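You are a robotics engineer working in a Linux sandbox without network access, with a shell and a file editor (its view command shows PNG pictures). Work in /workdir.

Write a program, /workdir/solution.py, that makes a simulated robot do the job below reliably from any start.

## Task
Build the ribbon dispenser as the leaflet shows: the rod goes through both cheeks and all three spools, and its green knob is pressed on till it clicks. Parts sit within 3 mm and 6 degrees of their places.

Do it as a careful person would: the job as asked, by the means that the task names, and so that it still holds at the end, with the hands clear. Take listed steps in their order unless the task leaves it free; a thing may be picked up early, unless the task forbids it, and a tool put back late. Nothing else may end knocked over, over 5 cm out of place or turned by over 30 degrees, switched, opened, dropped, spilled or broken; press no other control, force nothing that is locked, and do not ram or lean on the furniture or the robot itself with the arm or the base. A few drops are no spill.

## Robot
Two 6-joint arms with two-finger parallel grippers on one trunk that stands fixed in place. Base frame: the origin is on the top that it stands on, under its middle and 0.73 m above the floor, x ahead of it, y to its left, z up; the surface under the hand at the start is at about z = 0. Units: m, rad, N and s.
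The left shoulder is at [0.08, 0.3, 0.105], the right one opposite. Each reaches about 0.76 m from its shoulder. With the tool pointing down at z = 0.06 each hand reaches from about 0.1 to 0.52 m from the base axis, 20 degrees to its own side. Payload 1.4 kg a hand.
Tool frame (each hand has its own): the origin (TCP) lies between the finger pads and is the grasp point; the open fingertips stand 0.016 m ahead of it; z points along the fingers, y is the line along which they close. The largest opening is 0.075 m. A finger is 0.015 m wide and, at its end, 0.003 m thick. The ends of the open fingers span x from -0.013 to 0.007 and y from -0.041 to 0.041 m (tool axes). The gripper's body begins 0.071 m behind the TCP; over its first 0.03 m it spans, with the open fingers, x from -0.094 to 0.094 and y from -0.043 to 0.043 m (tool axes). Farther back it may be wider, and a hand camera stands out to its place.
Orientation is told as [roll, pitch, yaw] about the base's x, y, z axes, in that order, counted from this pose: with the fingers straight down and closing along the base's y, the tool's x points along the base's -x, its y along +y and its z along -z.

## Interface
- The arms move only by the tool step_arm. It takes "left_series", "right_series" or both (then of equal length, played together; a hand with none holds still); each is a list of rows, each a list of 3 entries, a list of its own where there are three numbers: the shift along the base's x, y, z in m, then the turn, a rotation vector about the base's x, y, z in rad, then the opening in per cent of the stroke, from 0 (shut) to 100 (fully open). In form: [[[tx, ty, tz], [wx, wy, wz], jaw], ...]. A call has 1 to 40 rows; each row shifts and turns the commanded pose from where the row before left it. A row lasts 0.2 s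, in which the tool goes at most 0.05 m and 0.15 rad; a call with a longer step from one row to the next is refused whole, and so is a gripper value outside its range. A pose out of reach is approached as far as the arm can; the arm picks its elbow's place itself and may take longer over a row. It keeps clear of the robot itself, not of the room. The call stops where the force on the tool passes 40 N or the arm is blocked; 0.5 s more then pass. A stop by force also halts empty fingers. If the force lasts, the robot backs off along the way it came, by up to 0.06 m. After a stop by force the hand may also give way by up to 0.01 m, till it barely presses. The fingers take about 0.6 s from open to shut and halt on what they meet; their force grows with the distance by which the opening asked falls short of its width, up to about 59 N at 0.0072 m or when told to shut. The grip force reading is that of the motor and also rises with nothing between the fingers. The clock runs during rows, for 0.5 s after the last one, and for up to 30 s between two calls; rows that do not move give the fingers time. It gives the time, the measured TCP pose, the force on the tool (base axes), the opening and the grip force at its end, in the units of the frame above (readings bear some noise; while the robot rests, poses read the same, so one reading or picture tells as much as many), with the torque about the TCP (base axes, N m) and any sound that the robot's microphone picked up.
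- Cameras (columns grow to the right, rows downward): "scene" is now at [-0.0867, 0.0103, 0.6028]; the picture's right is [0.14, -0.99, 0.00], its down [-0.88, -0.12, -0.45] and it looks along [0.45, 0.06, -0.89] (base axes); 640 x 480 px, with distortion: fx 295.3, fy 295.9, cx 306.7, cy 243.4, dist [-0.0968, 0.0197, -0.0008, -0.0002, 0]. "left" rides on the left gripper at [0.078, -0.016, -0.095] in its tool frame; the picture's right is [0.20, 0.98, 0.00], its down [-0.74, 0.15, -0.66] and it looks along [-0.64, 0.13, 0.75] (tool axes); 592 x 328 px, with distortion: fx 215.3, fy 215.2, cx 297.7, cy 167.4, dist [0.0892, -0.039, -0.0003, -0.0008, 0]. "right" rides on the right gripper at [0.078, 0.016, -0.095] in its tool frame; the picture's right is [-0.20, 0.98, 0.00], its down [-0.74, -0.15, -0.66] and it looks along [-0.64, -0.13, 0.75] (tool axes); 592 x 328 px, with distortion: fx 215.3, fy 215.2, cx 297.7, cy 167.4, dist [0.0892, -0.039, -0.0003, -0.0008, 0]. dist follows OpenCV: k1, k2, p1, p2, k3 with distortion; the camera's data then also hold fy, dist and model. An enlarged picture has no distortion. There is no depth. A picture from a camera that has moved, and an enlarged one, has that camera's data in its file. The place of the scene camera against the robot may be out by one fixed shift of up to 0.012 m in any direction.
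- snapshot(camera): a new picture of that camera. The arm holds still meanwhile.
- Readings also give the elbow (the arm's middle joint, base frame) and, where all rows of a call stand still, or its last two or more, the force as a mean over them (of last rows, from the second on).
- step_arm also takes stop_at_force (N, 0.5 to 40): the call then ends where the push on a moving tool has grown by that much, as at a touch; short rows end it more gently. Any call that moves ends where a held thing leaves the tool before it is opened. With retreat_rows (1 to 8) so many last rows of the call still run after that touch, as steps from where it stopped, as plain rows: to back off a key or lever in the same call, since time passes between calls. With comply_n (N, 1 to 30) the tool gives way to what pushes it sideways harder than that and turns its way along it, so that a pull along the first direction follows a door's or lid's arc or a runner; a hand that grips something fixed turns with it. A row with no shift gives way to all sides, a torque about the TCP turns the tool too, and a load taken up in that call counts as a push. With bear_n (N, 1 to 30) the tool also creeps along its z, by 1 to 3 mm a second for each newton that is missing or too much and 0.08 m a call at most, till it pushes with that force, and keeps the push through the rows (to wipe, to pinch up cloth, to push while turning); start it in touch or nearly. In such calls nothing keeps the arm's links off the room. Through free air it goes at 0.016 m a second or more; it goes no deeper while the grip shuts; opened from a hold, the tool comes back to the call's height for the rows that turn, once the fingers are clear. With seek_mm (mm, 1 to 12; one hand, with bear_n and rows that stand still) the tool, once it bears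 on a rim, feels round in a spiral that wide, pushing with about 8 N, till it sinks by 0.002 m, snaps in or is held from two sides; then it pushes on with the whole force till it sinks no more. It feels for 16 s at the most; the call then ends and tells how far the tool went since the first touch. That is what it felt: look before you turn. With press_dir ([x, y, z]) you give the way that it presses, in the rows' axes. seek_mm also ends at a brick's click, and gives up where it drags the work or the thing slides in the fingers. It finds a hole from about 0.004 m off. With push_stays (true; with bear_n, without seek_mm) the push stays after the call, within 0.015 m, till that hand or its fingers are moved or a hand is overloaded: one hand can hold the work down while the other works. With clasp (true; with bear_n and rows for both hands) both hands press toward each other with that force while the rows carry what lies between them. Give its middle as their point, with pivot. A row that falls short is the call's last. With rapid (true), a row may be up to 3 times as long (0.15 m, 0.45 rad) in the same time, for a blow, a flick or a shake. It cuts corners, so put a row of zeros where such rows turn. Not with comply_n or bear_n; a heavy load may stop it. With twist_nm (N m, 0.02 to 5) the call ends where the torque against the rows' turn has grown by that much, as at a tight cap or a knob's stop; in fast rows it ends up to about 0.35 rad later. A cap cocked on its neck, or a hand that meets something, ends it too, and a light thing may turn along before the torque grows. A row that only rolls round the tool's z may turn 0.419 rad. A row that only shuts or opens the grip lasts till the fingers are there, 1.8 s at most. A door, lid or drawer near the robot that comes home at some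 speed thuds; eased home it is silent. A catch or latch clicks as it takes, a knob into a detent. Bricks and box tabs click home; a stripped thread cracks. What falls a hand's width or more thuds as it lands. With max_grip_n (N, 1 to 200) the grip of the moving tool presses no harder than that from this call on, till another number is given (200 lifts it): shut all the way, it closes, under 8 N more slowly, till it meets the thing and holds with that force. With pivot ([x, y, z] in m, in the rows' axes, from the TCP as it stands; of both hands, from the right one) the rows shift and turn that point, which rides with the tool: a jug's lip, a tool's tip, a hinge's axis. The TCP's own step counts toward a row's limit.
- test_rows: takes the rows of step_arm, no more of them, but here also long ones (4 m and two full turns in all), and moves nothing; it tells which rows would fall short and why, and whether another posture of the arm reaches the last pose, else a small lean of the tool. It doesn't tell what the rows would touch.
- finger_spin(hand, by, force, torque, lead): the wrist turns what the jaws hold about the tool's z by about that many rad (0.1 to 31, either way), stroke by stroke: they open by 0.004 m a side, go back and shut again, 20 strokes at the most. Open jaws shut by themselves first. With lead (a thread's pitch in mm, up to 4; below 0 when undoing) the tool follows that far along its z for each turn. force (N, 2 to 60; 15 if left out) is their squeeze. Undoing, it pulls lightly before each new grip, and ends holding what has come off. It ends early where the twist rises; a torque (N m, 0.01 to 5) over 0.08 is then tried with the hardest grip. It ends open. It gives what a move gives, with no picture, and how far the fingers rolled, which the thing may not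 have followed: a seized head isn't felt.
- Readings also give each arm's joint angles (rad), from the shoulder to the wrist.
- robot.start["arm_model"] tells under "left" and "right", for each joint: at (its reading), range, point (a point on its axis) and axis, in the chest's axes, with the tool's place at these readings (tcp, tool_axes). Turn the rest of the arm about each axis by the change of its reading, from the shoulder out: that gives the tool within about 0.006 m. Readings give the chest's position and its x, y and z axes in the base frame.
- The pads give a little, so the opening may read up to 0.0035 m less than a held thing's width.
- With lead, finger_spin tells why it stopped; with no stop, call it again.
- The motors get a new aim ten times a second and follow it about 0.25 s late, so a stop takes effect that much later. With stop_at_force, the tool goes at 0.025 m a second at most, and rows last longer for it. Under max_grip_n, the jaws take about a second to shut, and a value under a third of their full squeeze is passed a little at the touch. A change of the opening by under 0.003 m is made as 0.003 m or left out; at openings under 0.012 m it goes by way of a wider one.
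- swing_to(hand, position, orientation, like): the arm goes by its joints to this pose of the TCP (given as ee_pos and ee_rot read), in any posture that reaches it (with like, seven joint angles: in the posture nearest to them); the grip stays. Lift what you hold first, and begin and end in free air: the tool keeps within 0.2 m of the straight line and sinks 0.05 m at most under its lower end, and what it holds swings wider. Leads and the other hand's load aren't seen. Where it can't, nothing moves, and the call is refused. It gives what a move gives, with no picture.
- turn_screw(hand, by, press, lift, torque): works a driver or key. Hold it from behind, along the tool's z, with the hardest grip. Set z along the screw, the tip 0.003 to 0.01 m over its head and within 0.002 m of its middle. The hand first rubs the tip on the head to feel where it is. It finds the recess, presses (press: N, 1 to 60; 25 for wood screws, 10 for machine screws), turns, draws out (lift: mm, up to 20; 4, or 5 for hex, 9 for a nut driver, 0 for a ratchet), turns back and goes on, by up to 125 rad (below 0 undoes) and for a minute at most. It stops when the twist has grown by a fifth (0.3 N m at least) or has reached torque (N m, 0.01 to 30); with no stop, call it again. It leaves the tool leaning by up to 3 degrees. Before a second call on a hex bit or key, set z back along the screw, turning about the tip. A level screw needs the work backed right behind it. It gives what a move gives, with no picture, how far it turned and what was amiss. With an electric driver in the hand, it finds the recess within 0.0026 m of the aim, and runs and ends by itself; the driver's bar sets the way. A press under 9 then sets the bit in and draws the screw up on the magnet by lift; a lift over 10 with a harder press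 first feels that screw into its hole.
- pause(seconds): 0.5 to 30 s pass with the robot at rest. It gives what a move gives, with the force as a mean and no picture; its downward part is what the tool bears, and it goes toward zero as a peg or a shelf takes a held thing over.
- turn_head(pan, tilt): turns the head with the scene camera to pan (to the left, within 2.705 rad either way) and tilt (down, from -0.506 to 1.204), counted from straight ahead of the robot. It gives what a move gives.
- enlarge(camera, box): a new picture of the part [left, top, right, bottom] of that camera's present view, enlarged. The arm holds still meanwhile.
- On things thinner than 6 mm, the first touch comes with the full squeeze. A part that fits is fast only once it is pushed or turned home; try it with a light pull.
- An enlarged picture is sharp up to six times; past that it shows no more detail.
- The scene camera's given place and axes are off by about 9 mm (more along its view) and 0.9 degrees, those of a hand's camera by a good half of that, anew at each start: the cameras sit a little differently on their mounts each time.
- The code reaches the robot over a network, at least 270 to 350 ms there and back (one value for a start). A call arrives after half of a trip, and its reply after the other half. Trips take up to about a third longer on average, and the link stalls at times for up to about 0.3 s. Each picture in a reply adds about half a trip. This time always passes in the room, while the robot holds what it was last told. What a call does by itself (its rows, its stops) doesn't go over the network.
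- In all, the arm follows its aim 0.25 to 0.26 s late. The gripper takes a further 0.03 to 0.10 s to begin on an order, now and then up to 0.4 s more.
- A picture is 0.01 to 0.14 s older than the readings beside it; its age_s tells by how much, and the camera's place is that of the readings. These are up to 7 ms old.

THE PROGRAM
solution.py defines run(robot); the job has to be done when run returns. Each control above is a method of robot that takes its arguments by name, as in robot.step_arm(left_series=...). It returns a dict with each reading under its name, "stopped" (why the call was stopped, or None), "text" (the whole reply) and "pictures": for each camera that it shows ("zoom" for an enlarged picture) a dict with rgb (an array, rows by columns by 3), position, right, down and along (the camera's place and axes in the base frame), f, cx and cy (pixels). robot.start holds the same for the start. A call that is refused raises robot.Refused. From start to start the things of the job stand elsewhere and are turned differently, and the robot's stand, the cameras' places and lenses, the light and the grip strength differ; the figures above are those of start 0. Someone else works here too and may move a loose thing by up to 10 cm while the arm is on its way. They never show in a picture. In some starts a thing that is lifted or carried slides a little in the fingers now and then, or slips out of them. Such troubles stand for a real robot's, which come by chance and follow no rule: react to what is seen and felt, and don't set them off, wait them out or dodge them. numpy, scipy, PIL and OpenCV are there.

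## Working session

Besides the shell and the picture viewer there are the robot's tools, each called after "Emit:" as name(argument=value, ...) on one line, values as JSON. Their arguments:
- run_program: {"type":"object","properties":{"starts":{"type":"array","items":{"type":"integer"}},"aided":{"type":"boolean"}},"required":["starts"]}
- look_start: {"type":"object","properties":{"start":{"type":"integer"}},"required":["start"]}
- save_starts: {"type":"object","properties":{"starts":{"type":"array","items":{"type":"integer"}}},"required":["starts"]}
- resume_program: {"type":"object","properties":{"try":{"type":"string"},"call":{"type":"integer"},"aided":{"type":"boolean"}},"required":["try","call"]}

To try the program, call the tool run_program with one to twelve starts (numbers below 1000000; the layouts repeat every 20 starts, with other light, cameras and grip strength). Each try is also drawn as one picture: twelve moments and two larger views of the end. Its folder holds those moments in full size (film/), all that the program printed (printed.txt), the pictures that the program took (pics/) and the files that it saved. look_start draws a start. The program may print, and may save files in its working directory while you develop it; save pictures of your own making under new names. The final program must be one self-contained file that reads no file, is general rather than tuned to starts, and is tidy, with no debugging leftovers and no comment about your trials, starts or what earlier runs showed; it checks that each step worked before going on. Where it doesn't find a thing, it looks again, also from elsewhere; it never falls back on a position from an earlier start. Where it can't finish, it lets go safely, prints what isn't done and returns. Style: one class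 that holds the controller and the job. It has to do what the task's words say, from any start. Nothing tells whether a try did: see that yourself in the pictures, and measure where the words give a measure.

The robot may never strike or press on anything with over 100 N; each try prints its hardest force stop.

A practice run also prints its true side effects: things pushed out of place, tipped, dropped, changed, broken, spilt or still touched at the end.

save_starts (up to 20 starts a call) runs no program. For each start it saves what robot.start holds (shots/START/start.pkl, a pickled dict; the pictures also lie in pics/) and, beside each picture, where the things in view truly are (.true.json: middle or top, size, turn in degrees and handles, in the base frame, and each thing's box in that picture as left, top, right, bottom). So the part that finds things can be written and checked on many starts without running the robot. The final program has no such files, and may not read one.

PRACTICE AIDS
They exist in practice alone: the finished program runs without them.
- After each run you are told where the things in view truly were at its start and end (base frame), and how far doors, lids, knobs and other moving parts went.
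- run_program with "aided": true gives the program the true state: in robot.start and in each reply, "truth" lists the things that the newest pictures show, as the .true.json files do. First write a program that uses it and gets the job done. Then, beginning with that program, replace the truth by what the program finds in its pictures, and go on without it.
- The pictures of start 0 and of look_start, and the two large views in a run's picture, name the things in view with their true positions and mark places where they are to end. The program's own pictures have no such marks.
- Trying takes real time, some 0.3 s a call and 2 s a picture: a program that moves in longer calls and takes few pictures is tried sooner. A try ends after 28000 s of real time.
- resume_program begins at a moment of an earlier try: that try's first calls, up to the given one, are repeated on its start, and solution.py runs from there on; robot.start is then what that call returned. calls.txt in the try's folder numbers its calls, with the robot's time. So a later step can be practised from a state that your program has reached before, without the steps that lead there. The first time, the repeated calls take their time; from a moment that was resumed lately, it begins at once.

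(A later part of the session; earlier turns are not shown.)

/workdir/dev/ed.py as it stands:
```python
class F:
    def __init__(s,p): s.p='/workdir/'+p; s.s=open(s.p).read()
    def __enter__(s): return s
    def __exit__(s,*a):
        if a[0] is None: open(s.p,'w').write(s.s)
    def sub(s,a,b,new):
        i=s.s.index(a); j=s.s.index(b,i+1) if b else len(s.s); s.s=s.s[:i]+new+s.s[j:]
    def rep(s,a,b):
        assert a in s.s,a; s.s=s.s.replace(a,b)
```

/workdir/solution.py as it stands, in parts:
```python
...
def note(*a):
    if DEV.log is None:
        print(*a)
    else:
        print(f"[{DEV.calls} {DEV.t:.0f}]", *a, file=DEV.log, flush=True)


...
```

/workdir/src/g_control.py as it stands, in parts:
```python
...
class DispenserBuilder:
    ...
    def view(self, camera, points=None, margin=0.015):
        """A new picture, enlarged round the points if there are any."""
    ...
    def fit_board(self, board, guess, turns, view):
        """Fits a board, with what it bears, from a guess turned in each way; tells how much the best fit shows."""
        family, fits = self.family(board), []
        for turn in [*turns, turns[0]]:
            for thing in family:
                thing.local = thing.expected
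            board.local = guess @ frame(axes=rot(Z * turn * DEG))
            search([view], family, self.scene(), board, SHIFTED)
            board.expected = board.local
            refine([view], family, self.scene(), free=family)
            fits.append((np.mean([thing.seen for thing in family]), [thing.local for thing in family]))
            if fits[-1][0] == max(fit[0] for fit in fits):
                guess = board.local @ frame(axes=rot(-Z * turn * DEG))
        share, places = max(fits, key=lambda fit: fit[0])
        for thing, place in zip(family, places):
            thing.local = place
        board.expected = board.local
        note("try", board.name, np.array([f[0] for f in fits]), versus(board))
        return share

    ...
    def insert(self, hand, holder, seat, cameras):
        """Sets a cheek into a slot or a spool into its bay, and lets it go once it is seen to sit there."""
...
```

Emit:
run_program(starts=[166,244,250,110,183,241], aided=true)

```text
start 166: the program ran to its end; ended at 979 s after 514 calls; force stops 0; side effects: none; picture: runs/048_start166/film.png
truly, at the start (base frame, m): dispenser base middle [0.266, 0.013, 0.018], turned 106.0 degrees; red ribbon spool middle [0.411, 0.036, 0.036], turned 93.0 degrees; yellow ribbon spool middle [0.405, 0.151, 0.036], turned 93.0 degrees; blue ribbon spool middle [0.408, 0.096, 0.036], turned 93.0 degrees; dispenser cheek middle [0.211, 0.186, 0.037], turned 4.0 degrees; dispenser cheek middle [0.263, 0.19, 0.037], turned 4.0 degrees; dispenser rod middle [0.426, -0.195, 0.023], turned -52.0 degrees; end knob middle [0.345, -0.163, 0.022], turned 131.0 degrees; letter l type block middle [0.337, 0.364, 0.012], turned -73.0 degrees; rod rest middle [0.404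, -0.207, 0.012], turned -56.0 degrees; lock wedge middle [0.248, 0.357, 0.011], turned -75.0 degrees; letter a type block middle [0.312, 0.432, 0.012], turned -69.0 degrees; slotted rack middle [0.237, 0.188, 0.008], turned -86.0 degrees; spool rest middle [0.408, 0.092, 0.009], turned -87.0 degrees; letter u type block middle [0.353, 0.536, 0.012], turned -155.0 degrees; dispenser leaflet middle [0.601, -0.056, 0.133], turned -87.0 degrees
truly, at the end (base frame, m): dispenser base middle [0.221, 0.017, 0.018], turned -91.0 degrees; red ribbon spool middle [0.222, 0.051, 0.048], turned 179.0 degrees; yellow ribbon spool middle [0.221, 0.012, 0.048], turned 179.0 degrees; blue ribbon spool middle [0.22, -0.022, 0.048], turned -1.0 degrees; dispenser cheek middle [0.22, -0.049, 0.04], turned 89.0 degrees; dispenser cheek middle [0.222, 0.083, 0.04], turned 89.0 degrees; dispenser rod middle [0.221, 0.012, 0.048], turned 179.0 degrees; end knob middle [0.223, 0.1, 0.048], turned 179.0 degrees; letter t type block middle [0.232, 0.426, 0.012], turned -94.0 degrees; lock wedge middle [0.248, 0.357, 0.011], turned -75.0 degrees; letter a type block middle [0.312, 0.432, 0.012], turned -69.0 degrees; letter l type block middle [0.337, 0.364, 0.012], turned -73.0 degrees; letter u type block middle [0.353, 0.536, 0.012], turned -155.0 degrees; slotted rack middle [0.238, 0.187, 0.008], turned -84.0 degrees; letter h type block middle [0.35, 0.626, 0.012], turned -91.0 degrees; rod rest middle [0.404, -0.208, 0.012], turned -56.0 degrees
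Setback: the cheek 2 has left the hand.
Setback: the rod has left the hand.
The dispenser is built.
peak MB 352 cpu 297

start 244: the program ran to its end; ended at 788 s after 493 calls; force stops 0; side effects: none; picture: runs/048_start244/film.png
truly, at the start (base frame, m): dispenser base middle [0.257, -0.007, 0.018], turned 53.0 degrees; red ribbon spool middle [0.4, 0.036, 0.036], turned 96.0 degrees; yellow ribbon spool middle [0.388, 0.151, 0.036], turned 96.0 degrees; blue ribbon spool middle [0.394, 0.095, 0.036], turned 96.0 degrees; dispenser cheek middle [0.222, 0.176, 0.037], turned 6.0 degrees; dispenser cheek middle [0.273, 0.181, 0.037], turned 6.0 degrees; dispenser rod middle [0.344, -0.237, 0.023], turned -66.0 degrees; end knob middle [0.273, -0.185, 0.022], turned 117.0 degrees; letter l type block middle [0.338, 0.296, 0.012], turned -74.0 degrees; letter a type block middle [0.313, 0.364, 0.012], turned -70.0 degrees; rod rest middle [0.319, -0.242, 0.012], turned -70.0 degrees; lock wedge middle [0.248, 0.289, 0.011], turned -76.0 degrees; letter t type block middle [0.233, 0.358, 0.012], turned -95.0 degrees; letter u type block middle [0.355, 0.467, 0.012], turned -156.0 degrees; slotted rack middle [0.248, 0.179, 0.008], turned -84.0 degrees; spool rest middle [0.394, 0.091, 0.009], turned -84.0 degrees
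truly, at the end (base frame, m): dispenser base middle [0.223, 0.019, 0.018], turned -90.0 degrees; red ribbon spool middle [0.223, 0.053, 0.048], turned 180.0 degrees; yellow ribbon spool middle [0.223, 0.013, 0.048], turned 0.0 degrees; blue ribbon spool middle [0.222, -0.02, 0.048], turned -178.0 degrees; dispenser cheek middle [0.222, -0.047, 0.04], turned 89.0 degrees; dispenser cheek middle [0.224, 0.085, 0.04], turned 90.0 degrees; dispenser rod middle [0.223, 0.013, 0.048], turned 179.0 degrees; end knob middle [0.224, 0.101, 0.048], turned 179.0 degrees; letter t type block middle [0.233, 0.358, 0.012], turned -95.0 degrees; letter a type block middle [0.313, 0.364, 0.012], turned -70.0 degrees; lock wedge middle [0.248, 0.289, 0.011], turned -76.0 degrees; letter u type block middle [0.355, 0.467, 0.012], turned -156.0 degrees; letter l type block middle [0.338, 0.296, 0.012], turned -74.0 degrees; letter h type block middle [0.353, 0.557, 0.012], turned -92.0 degrees; rod rest middle [0.32, -0.242, 0.012], turned -70.0 degrees; slotted rack middle [0.247, 0.179, 0.008], turned -84.0 degrees
The dispenser is built.
peak MB 357 cpu 136

start 250: the program ran to its end; ended at 659 s after 383 calls; force stops 0; side effects: none; picture: runs/048_start250/film.png
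truly, at the start (base frame, m): dispenser base middle [0.185, -0.059, 0.018], turned 41.0 degrees; red ribbon spool middle [0.402, 0.218, 0.036], turned 86.0 degrees; yellow ribbon spool middle [0.411, 0.334, 0.036], turned 86.0 degrees; blue ribbon spool middle [0.407, 0.278, 0.036], turned 86.0 degrees; dispenser cheek middle [0.253, 0.166, 0.037], turned -33.0 degrees; dispenser cheek middle [0.296, 0.137, 0.037], turned -33.0 degrees; dispenser rod middle [0.419, -0.204, 0.023], turned -93.0 degrees; end knob middle [0.379, -0.126, 0.022], turned 90.0 degrees; spool rest middle [0.406, 0.274, 0.009], turned -94.0 degrees; letter l type block middle [0.39, 0.392, 0.012], turned -84.0 degrees; rod rest middle [0.395, -0.198, 0.012], turned -97.0 degrees; lock wedge middle [0.3, 0.401, 0.011], turned -86.0 degrees; letter a type block middle [0.377, 0.464, 0.012], turned -80.0 degrees; slotted rack middle [0.275, 0.151, 0.008], turned -123.0 degrees; letter t type block middle [0.297, 0.472, 0.012], turned -105.0 degrees; letter u type block middle [0.436, 0.559, 0.012], turned -166.0 degrees
truly, at the end (base frame, m): dispenser base middle [0.208, 0.008, 0.018], turned -90.0 degrees; red ribbon spool middle [0.209, 0.042, 0.048], turned -3.0 degrees; yellow ribbon spool middle [0.208, 0.002, 0.048], turned 0.0 degrees; blue ribbon spool middle [0.208, -0.032, 0.048], turned 0.0 degrees; dispenser cheek middle [0.209, 0.074, 0.04], turned 90.0 degrees; dispenser cheek middle [0.208, -0.058, 0.04], turned 90.0 degrees; dispenser rod middle [0.209, 0.003, 0.048], turned 180.0 degrees; end knob middle [0.209, 0.091, 0.048], turned 1.0 degrees; lock wedge middle [0.3, 0.401, 0.011], turned -86.0 degrees; letter t type block middle [0.297, 0.472, 0.012], turned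 -105.0 degrees; letter a type block middle [0.377, 0.464, 0.012], turned -80.0 degrees; letter l type block middle [0.39, 0.392, 0.012], turned -84.0 degrees; spool rest middle [0.406, 0.274, 0.009], turned -94.0 degrees; slotted rack middle [0.273, 0.153, 0.008], turned -122.0 degrees; letter u type block middle [0.436, 0.559, 0.012], turned -166.0 degrees; rod rest middle [0.394, -0.198, 0.012], turned -97.0 degrees
The dispenser is built.
peak MB 362 cpu 121

start 110: the program ran to its end; ended at 644 s after 377 calls; force stops 0; side effects: none; picture: runs/048_start110/film.png
truly, at the start (base frame, m): dispenser base middle [0.185, -0.059, 0.018], turned 41.0 degrees; red ribbon spool middle [0.402, 0.218, 0.036], turned 86.0 degrees; yellow ribbon spool middle [0.411, 0.334, 0.036], turned 86.0 degrees; blue ribbon spool middle [0.407, 0.278, 0.036], turned 86.0 degrees; dispenser cheek middle [0.253, 0.166, 0.037], turned -33.0 degrees; dispenser cheek middle [0.296, 0.137, 0.037], turned -33.0 degrees; dispenser rod middle [0.419, -0.204, 0.023], turned -93.0 degrees; end knob middle [0.379, -0.126, 0.022], turned 90.0 degrees; spool rest middle [0.406, 0.274, 0.009], turned -94.0 degrees; letter l type block middle [0.39, 0.392, 0.012], turned -84.0 degrees; rod rest middle [0.395, -0.198, 0.012], turned -97.0 degrees; lock wedge middle [0.3, 0.401, 0.011], turned -86.0 degrees; letter a type block middle [0.377, 0.464, 0.012], turned -80.0 degrees; slotted rack middle [0.275, 0.151, 0.008], turned -123.0 degrees; letter t type block middle [0.297, 0.472, 0.012], turned -105.0 degrees; letter u type block middle [0.436, 0.559, 0.012], turned -166.0 degrees
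truly, at the end (base frame, m): dispenser base middle [0.212, 0.003, 0.018], turned -90.0 degrees; red ribbon spool middle [0.212, 0.037, 0.048], turned -129.0 degrees; yellow ribbon spool middle [0.212, -0.003, 0.048], turned -155.0 degrees; blue ribbon spool middle [0.212, -0.037, 0.048], turned 0.0 degrees; dispenser cheek middle [0.212, 0.069, 0.04], turned 90.0 degrees; dispenser cheek middle [0.212, -0.063, 0.04], turned -90.0 degrees; dispenser rod middle [0.212, -0.002, 0.048], turned -180.0 degrees; end knob middle [0.212, 0.086, 0.048], turned -180.0 degrees; lock wedge middle [0.3, 0.401, 0.011], turned -86.0 degrees; letter t type block middle [0.297, 0.472, 0.012], turned -105.0 degrees; letter a type block middle [0.377, 0.464, 0.012], turned -80.0 degrees; letter l type block middle [0.39, 0.392, 0.012], turned -84.0 degrees; spool rest middle [0.406, 0.274, 0.009], turned -94.0 degrees; slotted rack middle [0.274, 0.152, 0.008], turned -123.0 degrees; letter u type block middle [0.436, 0.559, 0.012], turned -166.0 degrees; rod rest middle [0.396, -0.199, 0.012], turned -96.0 degrees
The dispenser is built.
peak MB 384 cpu 117

start 183: the program ran to its end; ended at 644 s after 373 calls; force stops 0; side effects: none; picture: runs/048_start183/film.png
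truly, at the start (base frame, m): dispenser base middle [0.186, 0.002, 0.018], turned 51.0 degrees; red ribbon spool middle [0.328, 0.166, 0.036], turned 83.0 degrees; yellow ribbon spool middle [0.342, 0.281, 0.036], turned 83.0 degrees; blue ribbon spool middle [0.335, 0.225, 0.036], turned 83.0 degrees; dispenser cheek middle [0.157, 0.181, 0.037], turned 4.0 degrees; dispenser cheek middle [0.209, 0.185, 0.037], turned 4.0 degrees; dispenser rod middle [0.383, -0.165, 0.023], turned -76.0 degrees; end knob middle [0.322, -0.102, 0.022], turned 107.0 degrees; spool rest middle [0.335, 0.221, 0.009], turned -97.0 degrees; rod rest middle [0.358, -0.167, 0.012], turned -79.0 degrees; letter l type block middle [0.263, 0.394, 0.012], turned -75.0 degrees; letter a type block middle [0.239, 0.463, 0.012], turned -71.0 degrees; slotted rack middle [0.183, 0.183, 0.008], turned -86.0 degrees; dispenser leaflet middle [0.524, 0.041, 0.133], turned -85.0 degrees; letter t type block middle [0.159, 0.458, 0.012], turned -96.0 degrees; letter u type block middle [0.283, 0.566, 0.012], turned -157.0 degrees
truly, at the end (base frame, m): dispenser base middle [0.221, 0.018, 0.018], turned -90.0 degrees; red ribbon spool middle [0.221, 0.052, 0.048], turned -175.0 degrees; yellow ribbon spool middle [0.221, 0.012, 0.048], turned -100.0 degrees; blue ribbon spool middle [0.221, -0.022, 0.048], turned 0.0 degrees; dispenser cheek middle [0.221, -0.048, 0.04], turned 90.0 degrees; dispenser cheek middle [0.221, 0.084, 0.04], turned 90.0 degrees; dispenser rod middle [0.221, 0.013, 0.048], turned 180.0 degrees; end knob middle [0.221, 0.101, 0.048], turned 178.0 degrees; lock wedge middle [0.173, 0.389, 0.011], turned -77.0 degrees; letter l type block middle [0.263, 0.394, 0.012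], turned -75.0 degrees; letter a type block middle [0.239, 0.463, 0.012], turned -71.0 degrees; letter t type block middle [0.159, 0.458, 0.012], turned -96.0 degrees; letter u type block middle [0.283, 0.566, 0.012], turned -157.0 degrees; spool rest middle [0.335, 0.221, 0.009], turned -97.0 degrees; slotted rack middle [0.183, 0.183, 0.008], turned -86.0 degrees; letter h type block middle [0.282, 0.656, 0.012], turned -93.0 degrees
The dispenser is built.
peak MB 351 cpu 120

start 241: the program ran to its end; ended at 687 s after 385 calls; force stops 0; side effects: none; picture: runs/048_start241/film.png
truly, at the start (base frame, m): dispenser base middle [0.187, 0.053, 0.018], turned -168.0 degrees; red ribbon spool middle [0.363, 0.119, 0.036], turned 82.0 degrees; yellow ribbon spool middle [0.38, 0.234, 0.036], turned 82.0 degrees; blue ribbon spool middle [0.372, 0.179, 0.036], turned 82.0 degrees; dispenser cheek middle [0.241, 0.211, 0.037], turned 33.0 degrees; dispenser cheek middle [0.284, 0.239, 0.037], turned 33.0 degrees; dispenser rod middle [0.385, -0.131, 0.023], turned -106.0 degrees; end knob middle [0.364, -0.046, 0.022], turned 77.0 degrees; spool rest middle [0.371, 0.175, 0.009], turned -98.0 degrees; slotted rack middle [0.263, 0.225, 0.008], turned -57.0 degrees; letter l type block middle [0.386, 0.463, 0.012], turned -84.0 degrees; rod rest middle [0.363, -0.12, 0.012], turned -110.0 degrees; lock wedge middle [0.296, 0.472, 0.011], turned -86.0 degrees; letter a type block middle [0.372, 0.535, 0.012], turned -80.0 degrees; letter t type block middle [0.293, 0.542, 0.012], turned -105.0 degrees; dispenser leaflet middle [0.593, 0.059, 0.133], turned -95.0 degrees
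truly, at the end (base frame, m): dispenser base middle [0.224, 0.016, 0.018], turned -91.0 degrees; red ribbon spool middle [0.224, 0.05, 0.048], turned -126.0 degrees; yellow ribbon spool middle [0.224, 0.01, 0.048], turned -131.0 degrees; blue ribbon spool middle [0.223, -0.024, 0.048], turned -1.0 degrees; dispenser cheek middle [0.223, -0.05, 0.04], turned 89.0 degrees; dispenser cheek middle [0.225, 0.082, 0.04], turned 89.0 degrees; dispenser rod middle [0.224, 0.011, 0.048], turned 179.0 degrees; end knob middle [0.225, 0.099, 0.048], turned 179.0 degrees; lock wedge middle [0.296, 0.472, 0.011], turned -86.0 degrees; letter t type block middle [0.293, 0.542, 0.012], turned -105.0 degrees; letter l type block middle [0.386, 0.463, 0.012], turned -84.0 degrees; slotted rack middle [0.263, 0.225, 0.008], turned -57.0 degrees; letter a type block middle [0.372, 0.535, 0.012], turned -80.0 degrees; spool rest middle [0.371, 0.175, 0.009], turned -98.0 degrees; letter u type block middle [0.432, 0.629, 0.012], turned -166.0 degrees; rod rest middle [0.363, -0.121, 0.012], turned -110.0 degrees
The dispenser is built.
peak MB 366 cpu 127
```

```bash
cd /workdir && grep -n "layer(\|\.layers" src/*.py; sed -n 597,690p runs/048_start244/log.txt | grep -v "lock\|sag\|hand " | cut -c1-170 | awk 'NR<50'; grep -n "def keep_rod_home" -A62 src/g_control.py
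```

```text
src/c_vision.py:68:def layer(view, blur):
src/c_vision.py:70:    if blur not in view.layers:
src/c_vision.py:73:        view.layers[blur] = tone, likeness(tone, smooth).astype(np.float32)
src/c_vision.py:74:    return view.layers[blur]
src/c_vision.py:209:    tone, like = layer(view, blur)
src/d_find.py:24:    bare = table_map(view, layer(view, 0.7)[1][..., COLOURS.index("table")], 0.0) > 0.3
src/d_find.py:40:    tone, like = layer(view, 0.7)
src/d_find.py:80:    same = ramp(contrast(layer(view, 0.7)[0] - layer(before, 0.7)[0]), 0.3, 0.1)
src/d_find.py:88:    fresh = table_map(view, layer(view, 0.7)[1][..., COLOURS.index(colour)], 0.02) * news * shown
src/d_find.py:120:    tone, like = layer(view, 1.2)
[370 596] CHECKPOINT knob
[398 596] station knob right rack [272.19 181.57  26.2 ] [ 0.11 -0.99  0.  ] [2.93 2.96 2.96 3.16 3.18 3.24]
[398 596] carry knob right 2.0023274625881746 grip 1 0.044
[399 617]   step 10  r [ 277.8 -184.9   82.5] F[ 0.7 -1.6  1.7] g74.9/0 
[400 619]   step 6  r [ 275.8 -185.5   81.3] F[-0.6 -0.2 -1. ] g74.9/0 
[402 619]   fit s401,r402 rod rest:83,78(-0.5 -0.4 -0.0 y0.6) knob:85,64(-0.1 -0.5 -0.7)
[403 623]   step 8  r [ 273.3 -187.1   38.7] F[-0.9  0.2 -0.2] g43.9/0 
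[404 625]   step 6  r [ 272.2 -186.5   37.6] F[0.3 0.2 1.2] g43.9/0 
[405 625]   fit r405 rod rest:74(-0.3 -0.4 -0.0 y0.5) knob:78(0.7 -0.6 -0.4)
[406 628]   step 6  r [ 272.8 -188.7   36.3] F[-0.6 -0.8  0.5] g43.9/0 
[407 630]   step 1  r [ 272.8 -188.7   36.3] F[-0.4 -0.1 -0.1] g25.0/0 
[408 632]   step 9  r [ 273.  -187.5   29.9] F[-0.5 -2.2  0.1] g25.0/0 
[408 632]    grasp knob (0.2 0.7 0.3 | 0.2 -0.1 0.1) 6.5
[409 634]   step 1 {'max_grip_n': 200} r [ 273.  -187.6   29.9] F[-0.1  0.3  0. ] g21.6/50 
[410 636]   step 5  r [ 272.5 -187.4   48.4] F[-0.6 -0.9 -1.7] g21.6/50 
[411 641]   step 25  r [270.8 173.8  55.5] F[2.  7.1 1.1] g21.6/50 
[412 644]   step 7  r [270.9 174.3  50.1] F[0.9 5.4 1.1] g21.6/50 
[414 644]   fit s413,r414 rack:98,97(-0.7 -0.4 -0.5 y0.2) knob:-,56(0.1 0.0 -0.6 t91)
[415 648]   step 3  r [270.7 176.6  40.4] F[0.4 1.2 0.3] g21.6/50 
[416 649]   step 2  r [271.  177.5  38.9] F[-0.4  2.   0.9] g21.6/50 
[417 650]   step 2  r [270.8 177.6  36.2] F[ 0.4  0.6 -0.7] g21.6/51 
[418 652]   step 2  r [271.  177.3  34.3] F[0.1 4.  0.7] g21.6/50 
[419 653]   step 2  r [271.5 178.4  33.5] F[0.6 1.9 1.2] g21.6/50 
[420 654]   step 2  r [271.5 178.4  33.5] F[0.6 3.1 2.3] g21.6/50 
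[421 655]   step 2  r [269.1 179.3  33.5] F[-1.4 -3.8 -0.2] g21.6/50 
[422 657]   step 1  r [270.3 178.7  33.2] F[1.1 1.8 0.1] g29.4/0 
[423 659]   step 4  r [269.5 179.3  78.5] F[-0.2  1.7 -0.2] g29.4/0 
[424 665]   step 26  r [ 213.3 -410.   133. ] F[1.1 0.  1.4] g29.4/0 
[425 665]   fit s425 base:91(-1.1 0.3 -0.5 y-0.4) rod:66(-1.0 0.7 -0.4) c1:92(-1.6 0.4 0.1 y-0.3) c2:82(-0.3 0.2 0.2 y-0.3) red:67(-1.0 0.6 -0.0) yellow:88(-1.2 0.6 -0.0)
[426 665]   fit s426 rod rest:76(-0.5 -0.5 -0.0 y0.5)
[427 665]   fit s427 knob:71(-1.6 -0.4 -0.1) rack:97(-0.7 -0.3 -0.5 y0.2)
[428 665]   fit s428 spool rest:98
[431 665] carry knob left 0.8687258060031102 grip 0 0.046
[432 676]   step 19  l [275.6 193.2  92.2] F[-0.1  0.   0.8] g74.6/0 
[433 678]   step 6  l [274.1 190.6  89.8] F[-0.2  0.  -0.8] g74.6/0 
[435 678]   fit s434,l435 knob:68,93(-1.4 -0.2 -0.3) rack:97,91(-0.7 -0.3 -0.5 y0.2)
[436 683]   step 9  l [272.6 189.9  41.7] F[0.2 0.2 0.8] g46.0/0 
[437 685]   step 6  l [273.2 190.2  40.7] F[ 0.1 -1.3  0.4] g46.0/0 
[438 685]   fit l438 knob:75(-1.0 -0.3 -0.3) rack:92(-0.3 -0.2 -0.5 y0.4)
[439 688]   step 6  l [272.3 191.3  40.3] F[ 1.8 -0.8  0. ] g46.0/0 
[440 689]   step 1  l [272.2 190.8  40.3] F[-0.3  1.   0.8] g26.8/0 
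[441 692]   step 9  l [272.7 191.4  35. ] F[ 0.6 -0.5  0. ] g26.8/0 
[441 692]    grasp knob (-0.8 0.5 0.6 | 0.1 0.0 0.1) 6.5
[442 693]   step 1 {'max_grip_n': 200} l [271.9 191.2  34.5] F[ 0.2 -0.5  0.1] g22.9/50 
[443 695]   step 5  l [270.5 192.4  51.8] F[-0.1 -0.9 -1.8] g22.9/50 
[444 698]   step 7  l [226.1 148.1  60.1] F[1.5 1.1 0.5] g22.9/50 
[446 704]   step 24  r [223.  -73.1 106.8] F[-2.  -0.4 -1.1] g74.9/0 
[447 706]   step 6  r [221.6 -72.7 107.1] F[-1.3 -0.5  0.5] g74.9/0 
[449 706]   fit s448,r449 base:90,91(-1.1 0.2 -0.5 y-0.4) rod:55,74(-1.0 0.7 -0.3) c1:93,43(-1.5 0.4 0.1 y-0.3) c2:76,79(-0.5 0.2 0.1 y-0.3) red:71,64(-1.0 0.6 -0.0) yell
919:    def keep_rod_home(self):
920-        """Brings the rod's head up against its cheek, so that the tip stands out as far as it can."""
921-        base, short = self.things["base"], self.in_base("rod")[0, 3] - PLACES["rod"] + MM
922-        self.settle("right", frame(-short * where(base)[:3, 0]) @ self.hands["right"].local, 0.01)
923-        attach(self.things["rod"], base, where(base) @ frame((PLACES["rod"], 0, ROD_HEIGHT)), IN_HOLES)
924-
925-    def slip_knob_on(self):
926-        """Tries the knob's mouth on the rod's tip and round it till it slips on."""
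927-        hand, base, rod, knob = self.hands["left"], *(self.things[name] for name in ("base", "rod", "knob"))
928-        for aside in PECKS:
929-            self.settle("left", self.knob_at(-13, aside))
930-            self.look(["scene", "left"], base, rod, knob)
931-            if self.in_base("rod")[0, 3] > PLACES["rod"] + MM:
932-                self.keep_rod_home()
933-            self.slide("left", self.knob_at, self.knob_depth(), -4, aside)
934-            self.look(["scene", "left"], base, rod, knob)
935-            sag = hand.sag.copy()
936-            self.slide("left", self.knob_at, self.knob_depth(), 6, aside)
937-            if self.knob_depth() > 3:
938-                return
939-            hand.sag = sag
940-        raise RuntimeError("the knob does not find the rod's tip")
941-
942-    def squeeze(self):
943-        """Presses the hands toward each other, harder and harder till the knob clicks, and keeps them in line."""
944-        along = where(self.things["base"])[:3, 0]
945-        goals = {name: hand.local for name, hand in self.hands.items()}
946-        sags = {name: hand.sag.copy() for name, hand in self.hands.items()}
947-        force, rise, self.clicked = 0.0, 2.0, False
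948-        while force > 0 or rise > 0:
949-            force = max(force + rise, 0)
950-            for name, hand in self.hands.items():
951-                stray = twist_to(goals[name], hand.local)
952-                ahead = np.r_[along * (stray[:3] @ along), 0, 0, 0]
953-                goals[name] = nudge(goals[name], ahead * (name == "left"))
954-                hand.sag, hand.push = hand.sag + 0.4 * (stray - ahead), along * force * hand.side
955-            pressed = self.move({name: [goal] for name, goal in goals.items()}, 0.005)
956-            note("PRESS", force, *[show(twist_to(goals[name], self.hands[name].local)) for name in HANDS])
957-            self.clicked |= any(sound in str(self.reading.get("heard")) for sound in ("snap", "click"))
958-            if self.clicked or force >= 30 or not pressed:
959-                force, rise = force * pressed, -4.0
960-        for name, hand in self.hands.items():
961-            hand.sag, hand.push = sags[name], np.zeros(3)
962-
963-    def press_knob(self):
964-        base, rod, knob = (self.things[name] for name in ("base", "rod", "knob"))
965-        _, seat = self.fetch("knob", frame((PLACES["knob"] - 0.025, 0, AXIS)), ["left"])
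966-        self.hands["left"].roll = seat[:3, :3]
967-        self.go("left", self.route("left", self.knob_at(-30)))
968-        self.hold_rod()
969-        self.keep_rod_home()
970-        checkpoint(self, "both held")
971-        self.slip_knob_on()
972-        self.squeeze()
973-        if not self.clicked:
974-            raise RuntimeError("the knob does not click")
975-        for part in (rod, knob):
976-            attach(part, base, where(base) @ frame((PLACES[part.name] + MM, 0, ROD_HEIGHT)), IN_HOLES)
977-        self.release(*HANDS)
978-
979-    def missing(self):
980-        """The parts that are still to be fitted, in their order."""
981-        return [name for name in PLACES
```

```bash
cd /workdir && python3 - <<'E'
import sys; sys.path.insert(0,'dev')
from ed import F
with F('src/g_control.py') as f:
    f.rep('''        board.expected = board.local
        note("try"''','''        board.expected = board.local
        view.layers.clear()
        note("try"''')
E
cd dev; python3 mem.py | grep peak; cd ..; df -h /workdir | tail -1; du -sh runs; python3 dev/build.py final; cp solution.py bak/final_ctx13_b.py; awk 'length>120' solution.py; rm -rf bak/src_run049; cp -r src bak/src_run049
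```

```text
import now 78 peak 78
init now 96 peak 96
head now 141 peak 203
hands now 137 peak 203
survey now 184 peak 211
part now 141 peak 256
/dev/vda        252G   40G   43G  49% /
37G	runs
2138 lines
```

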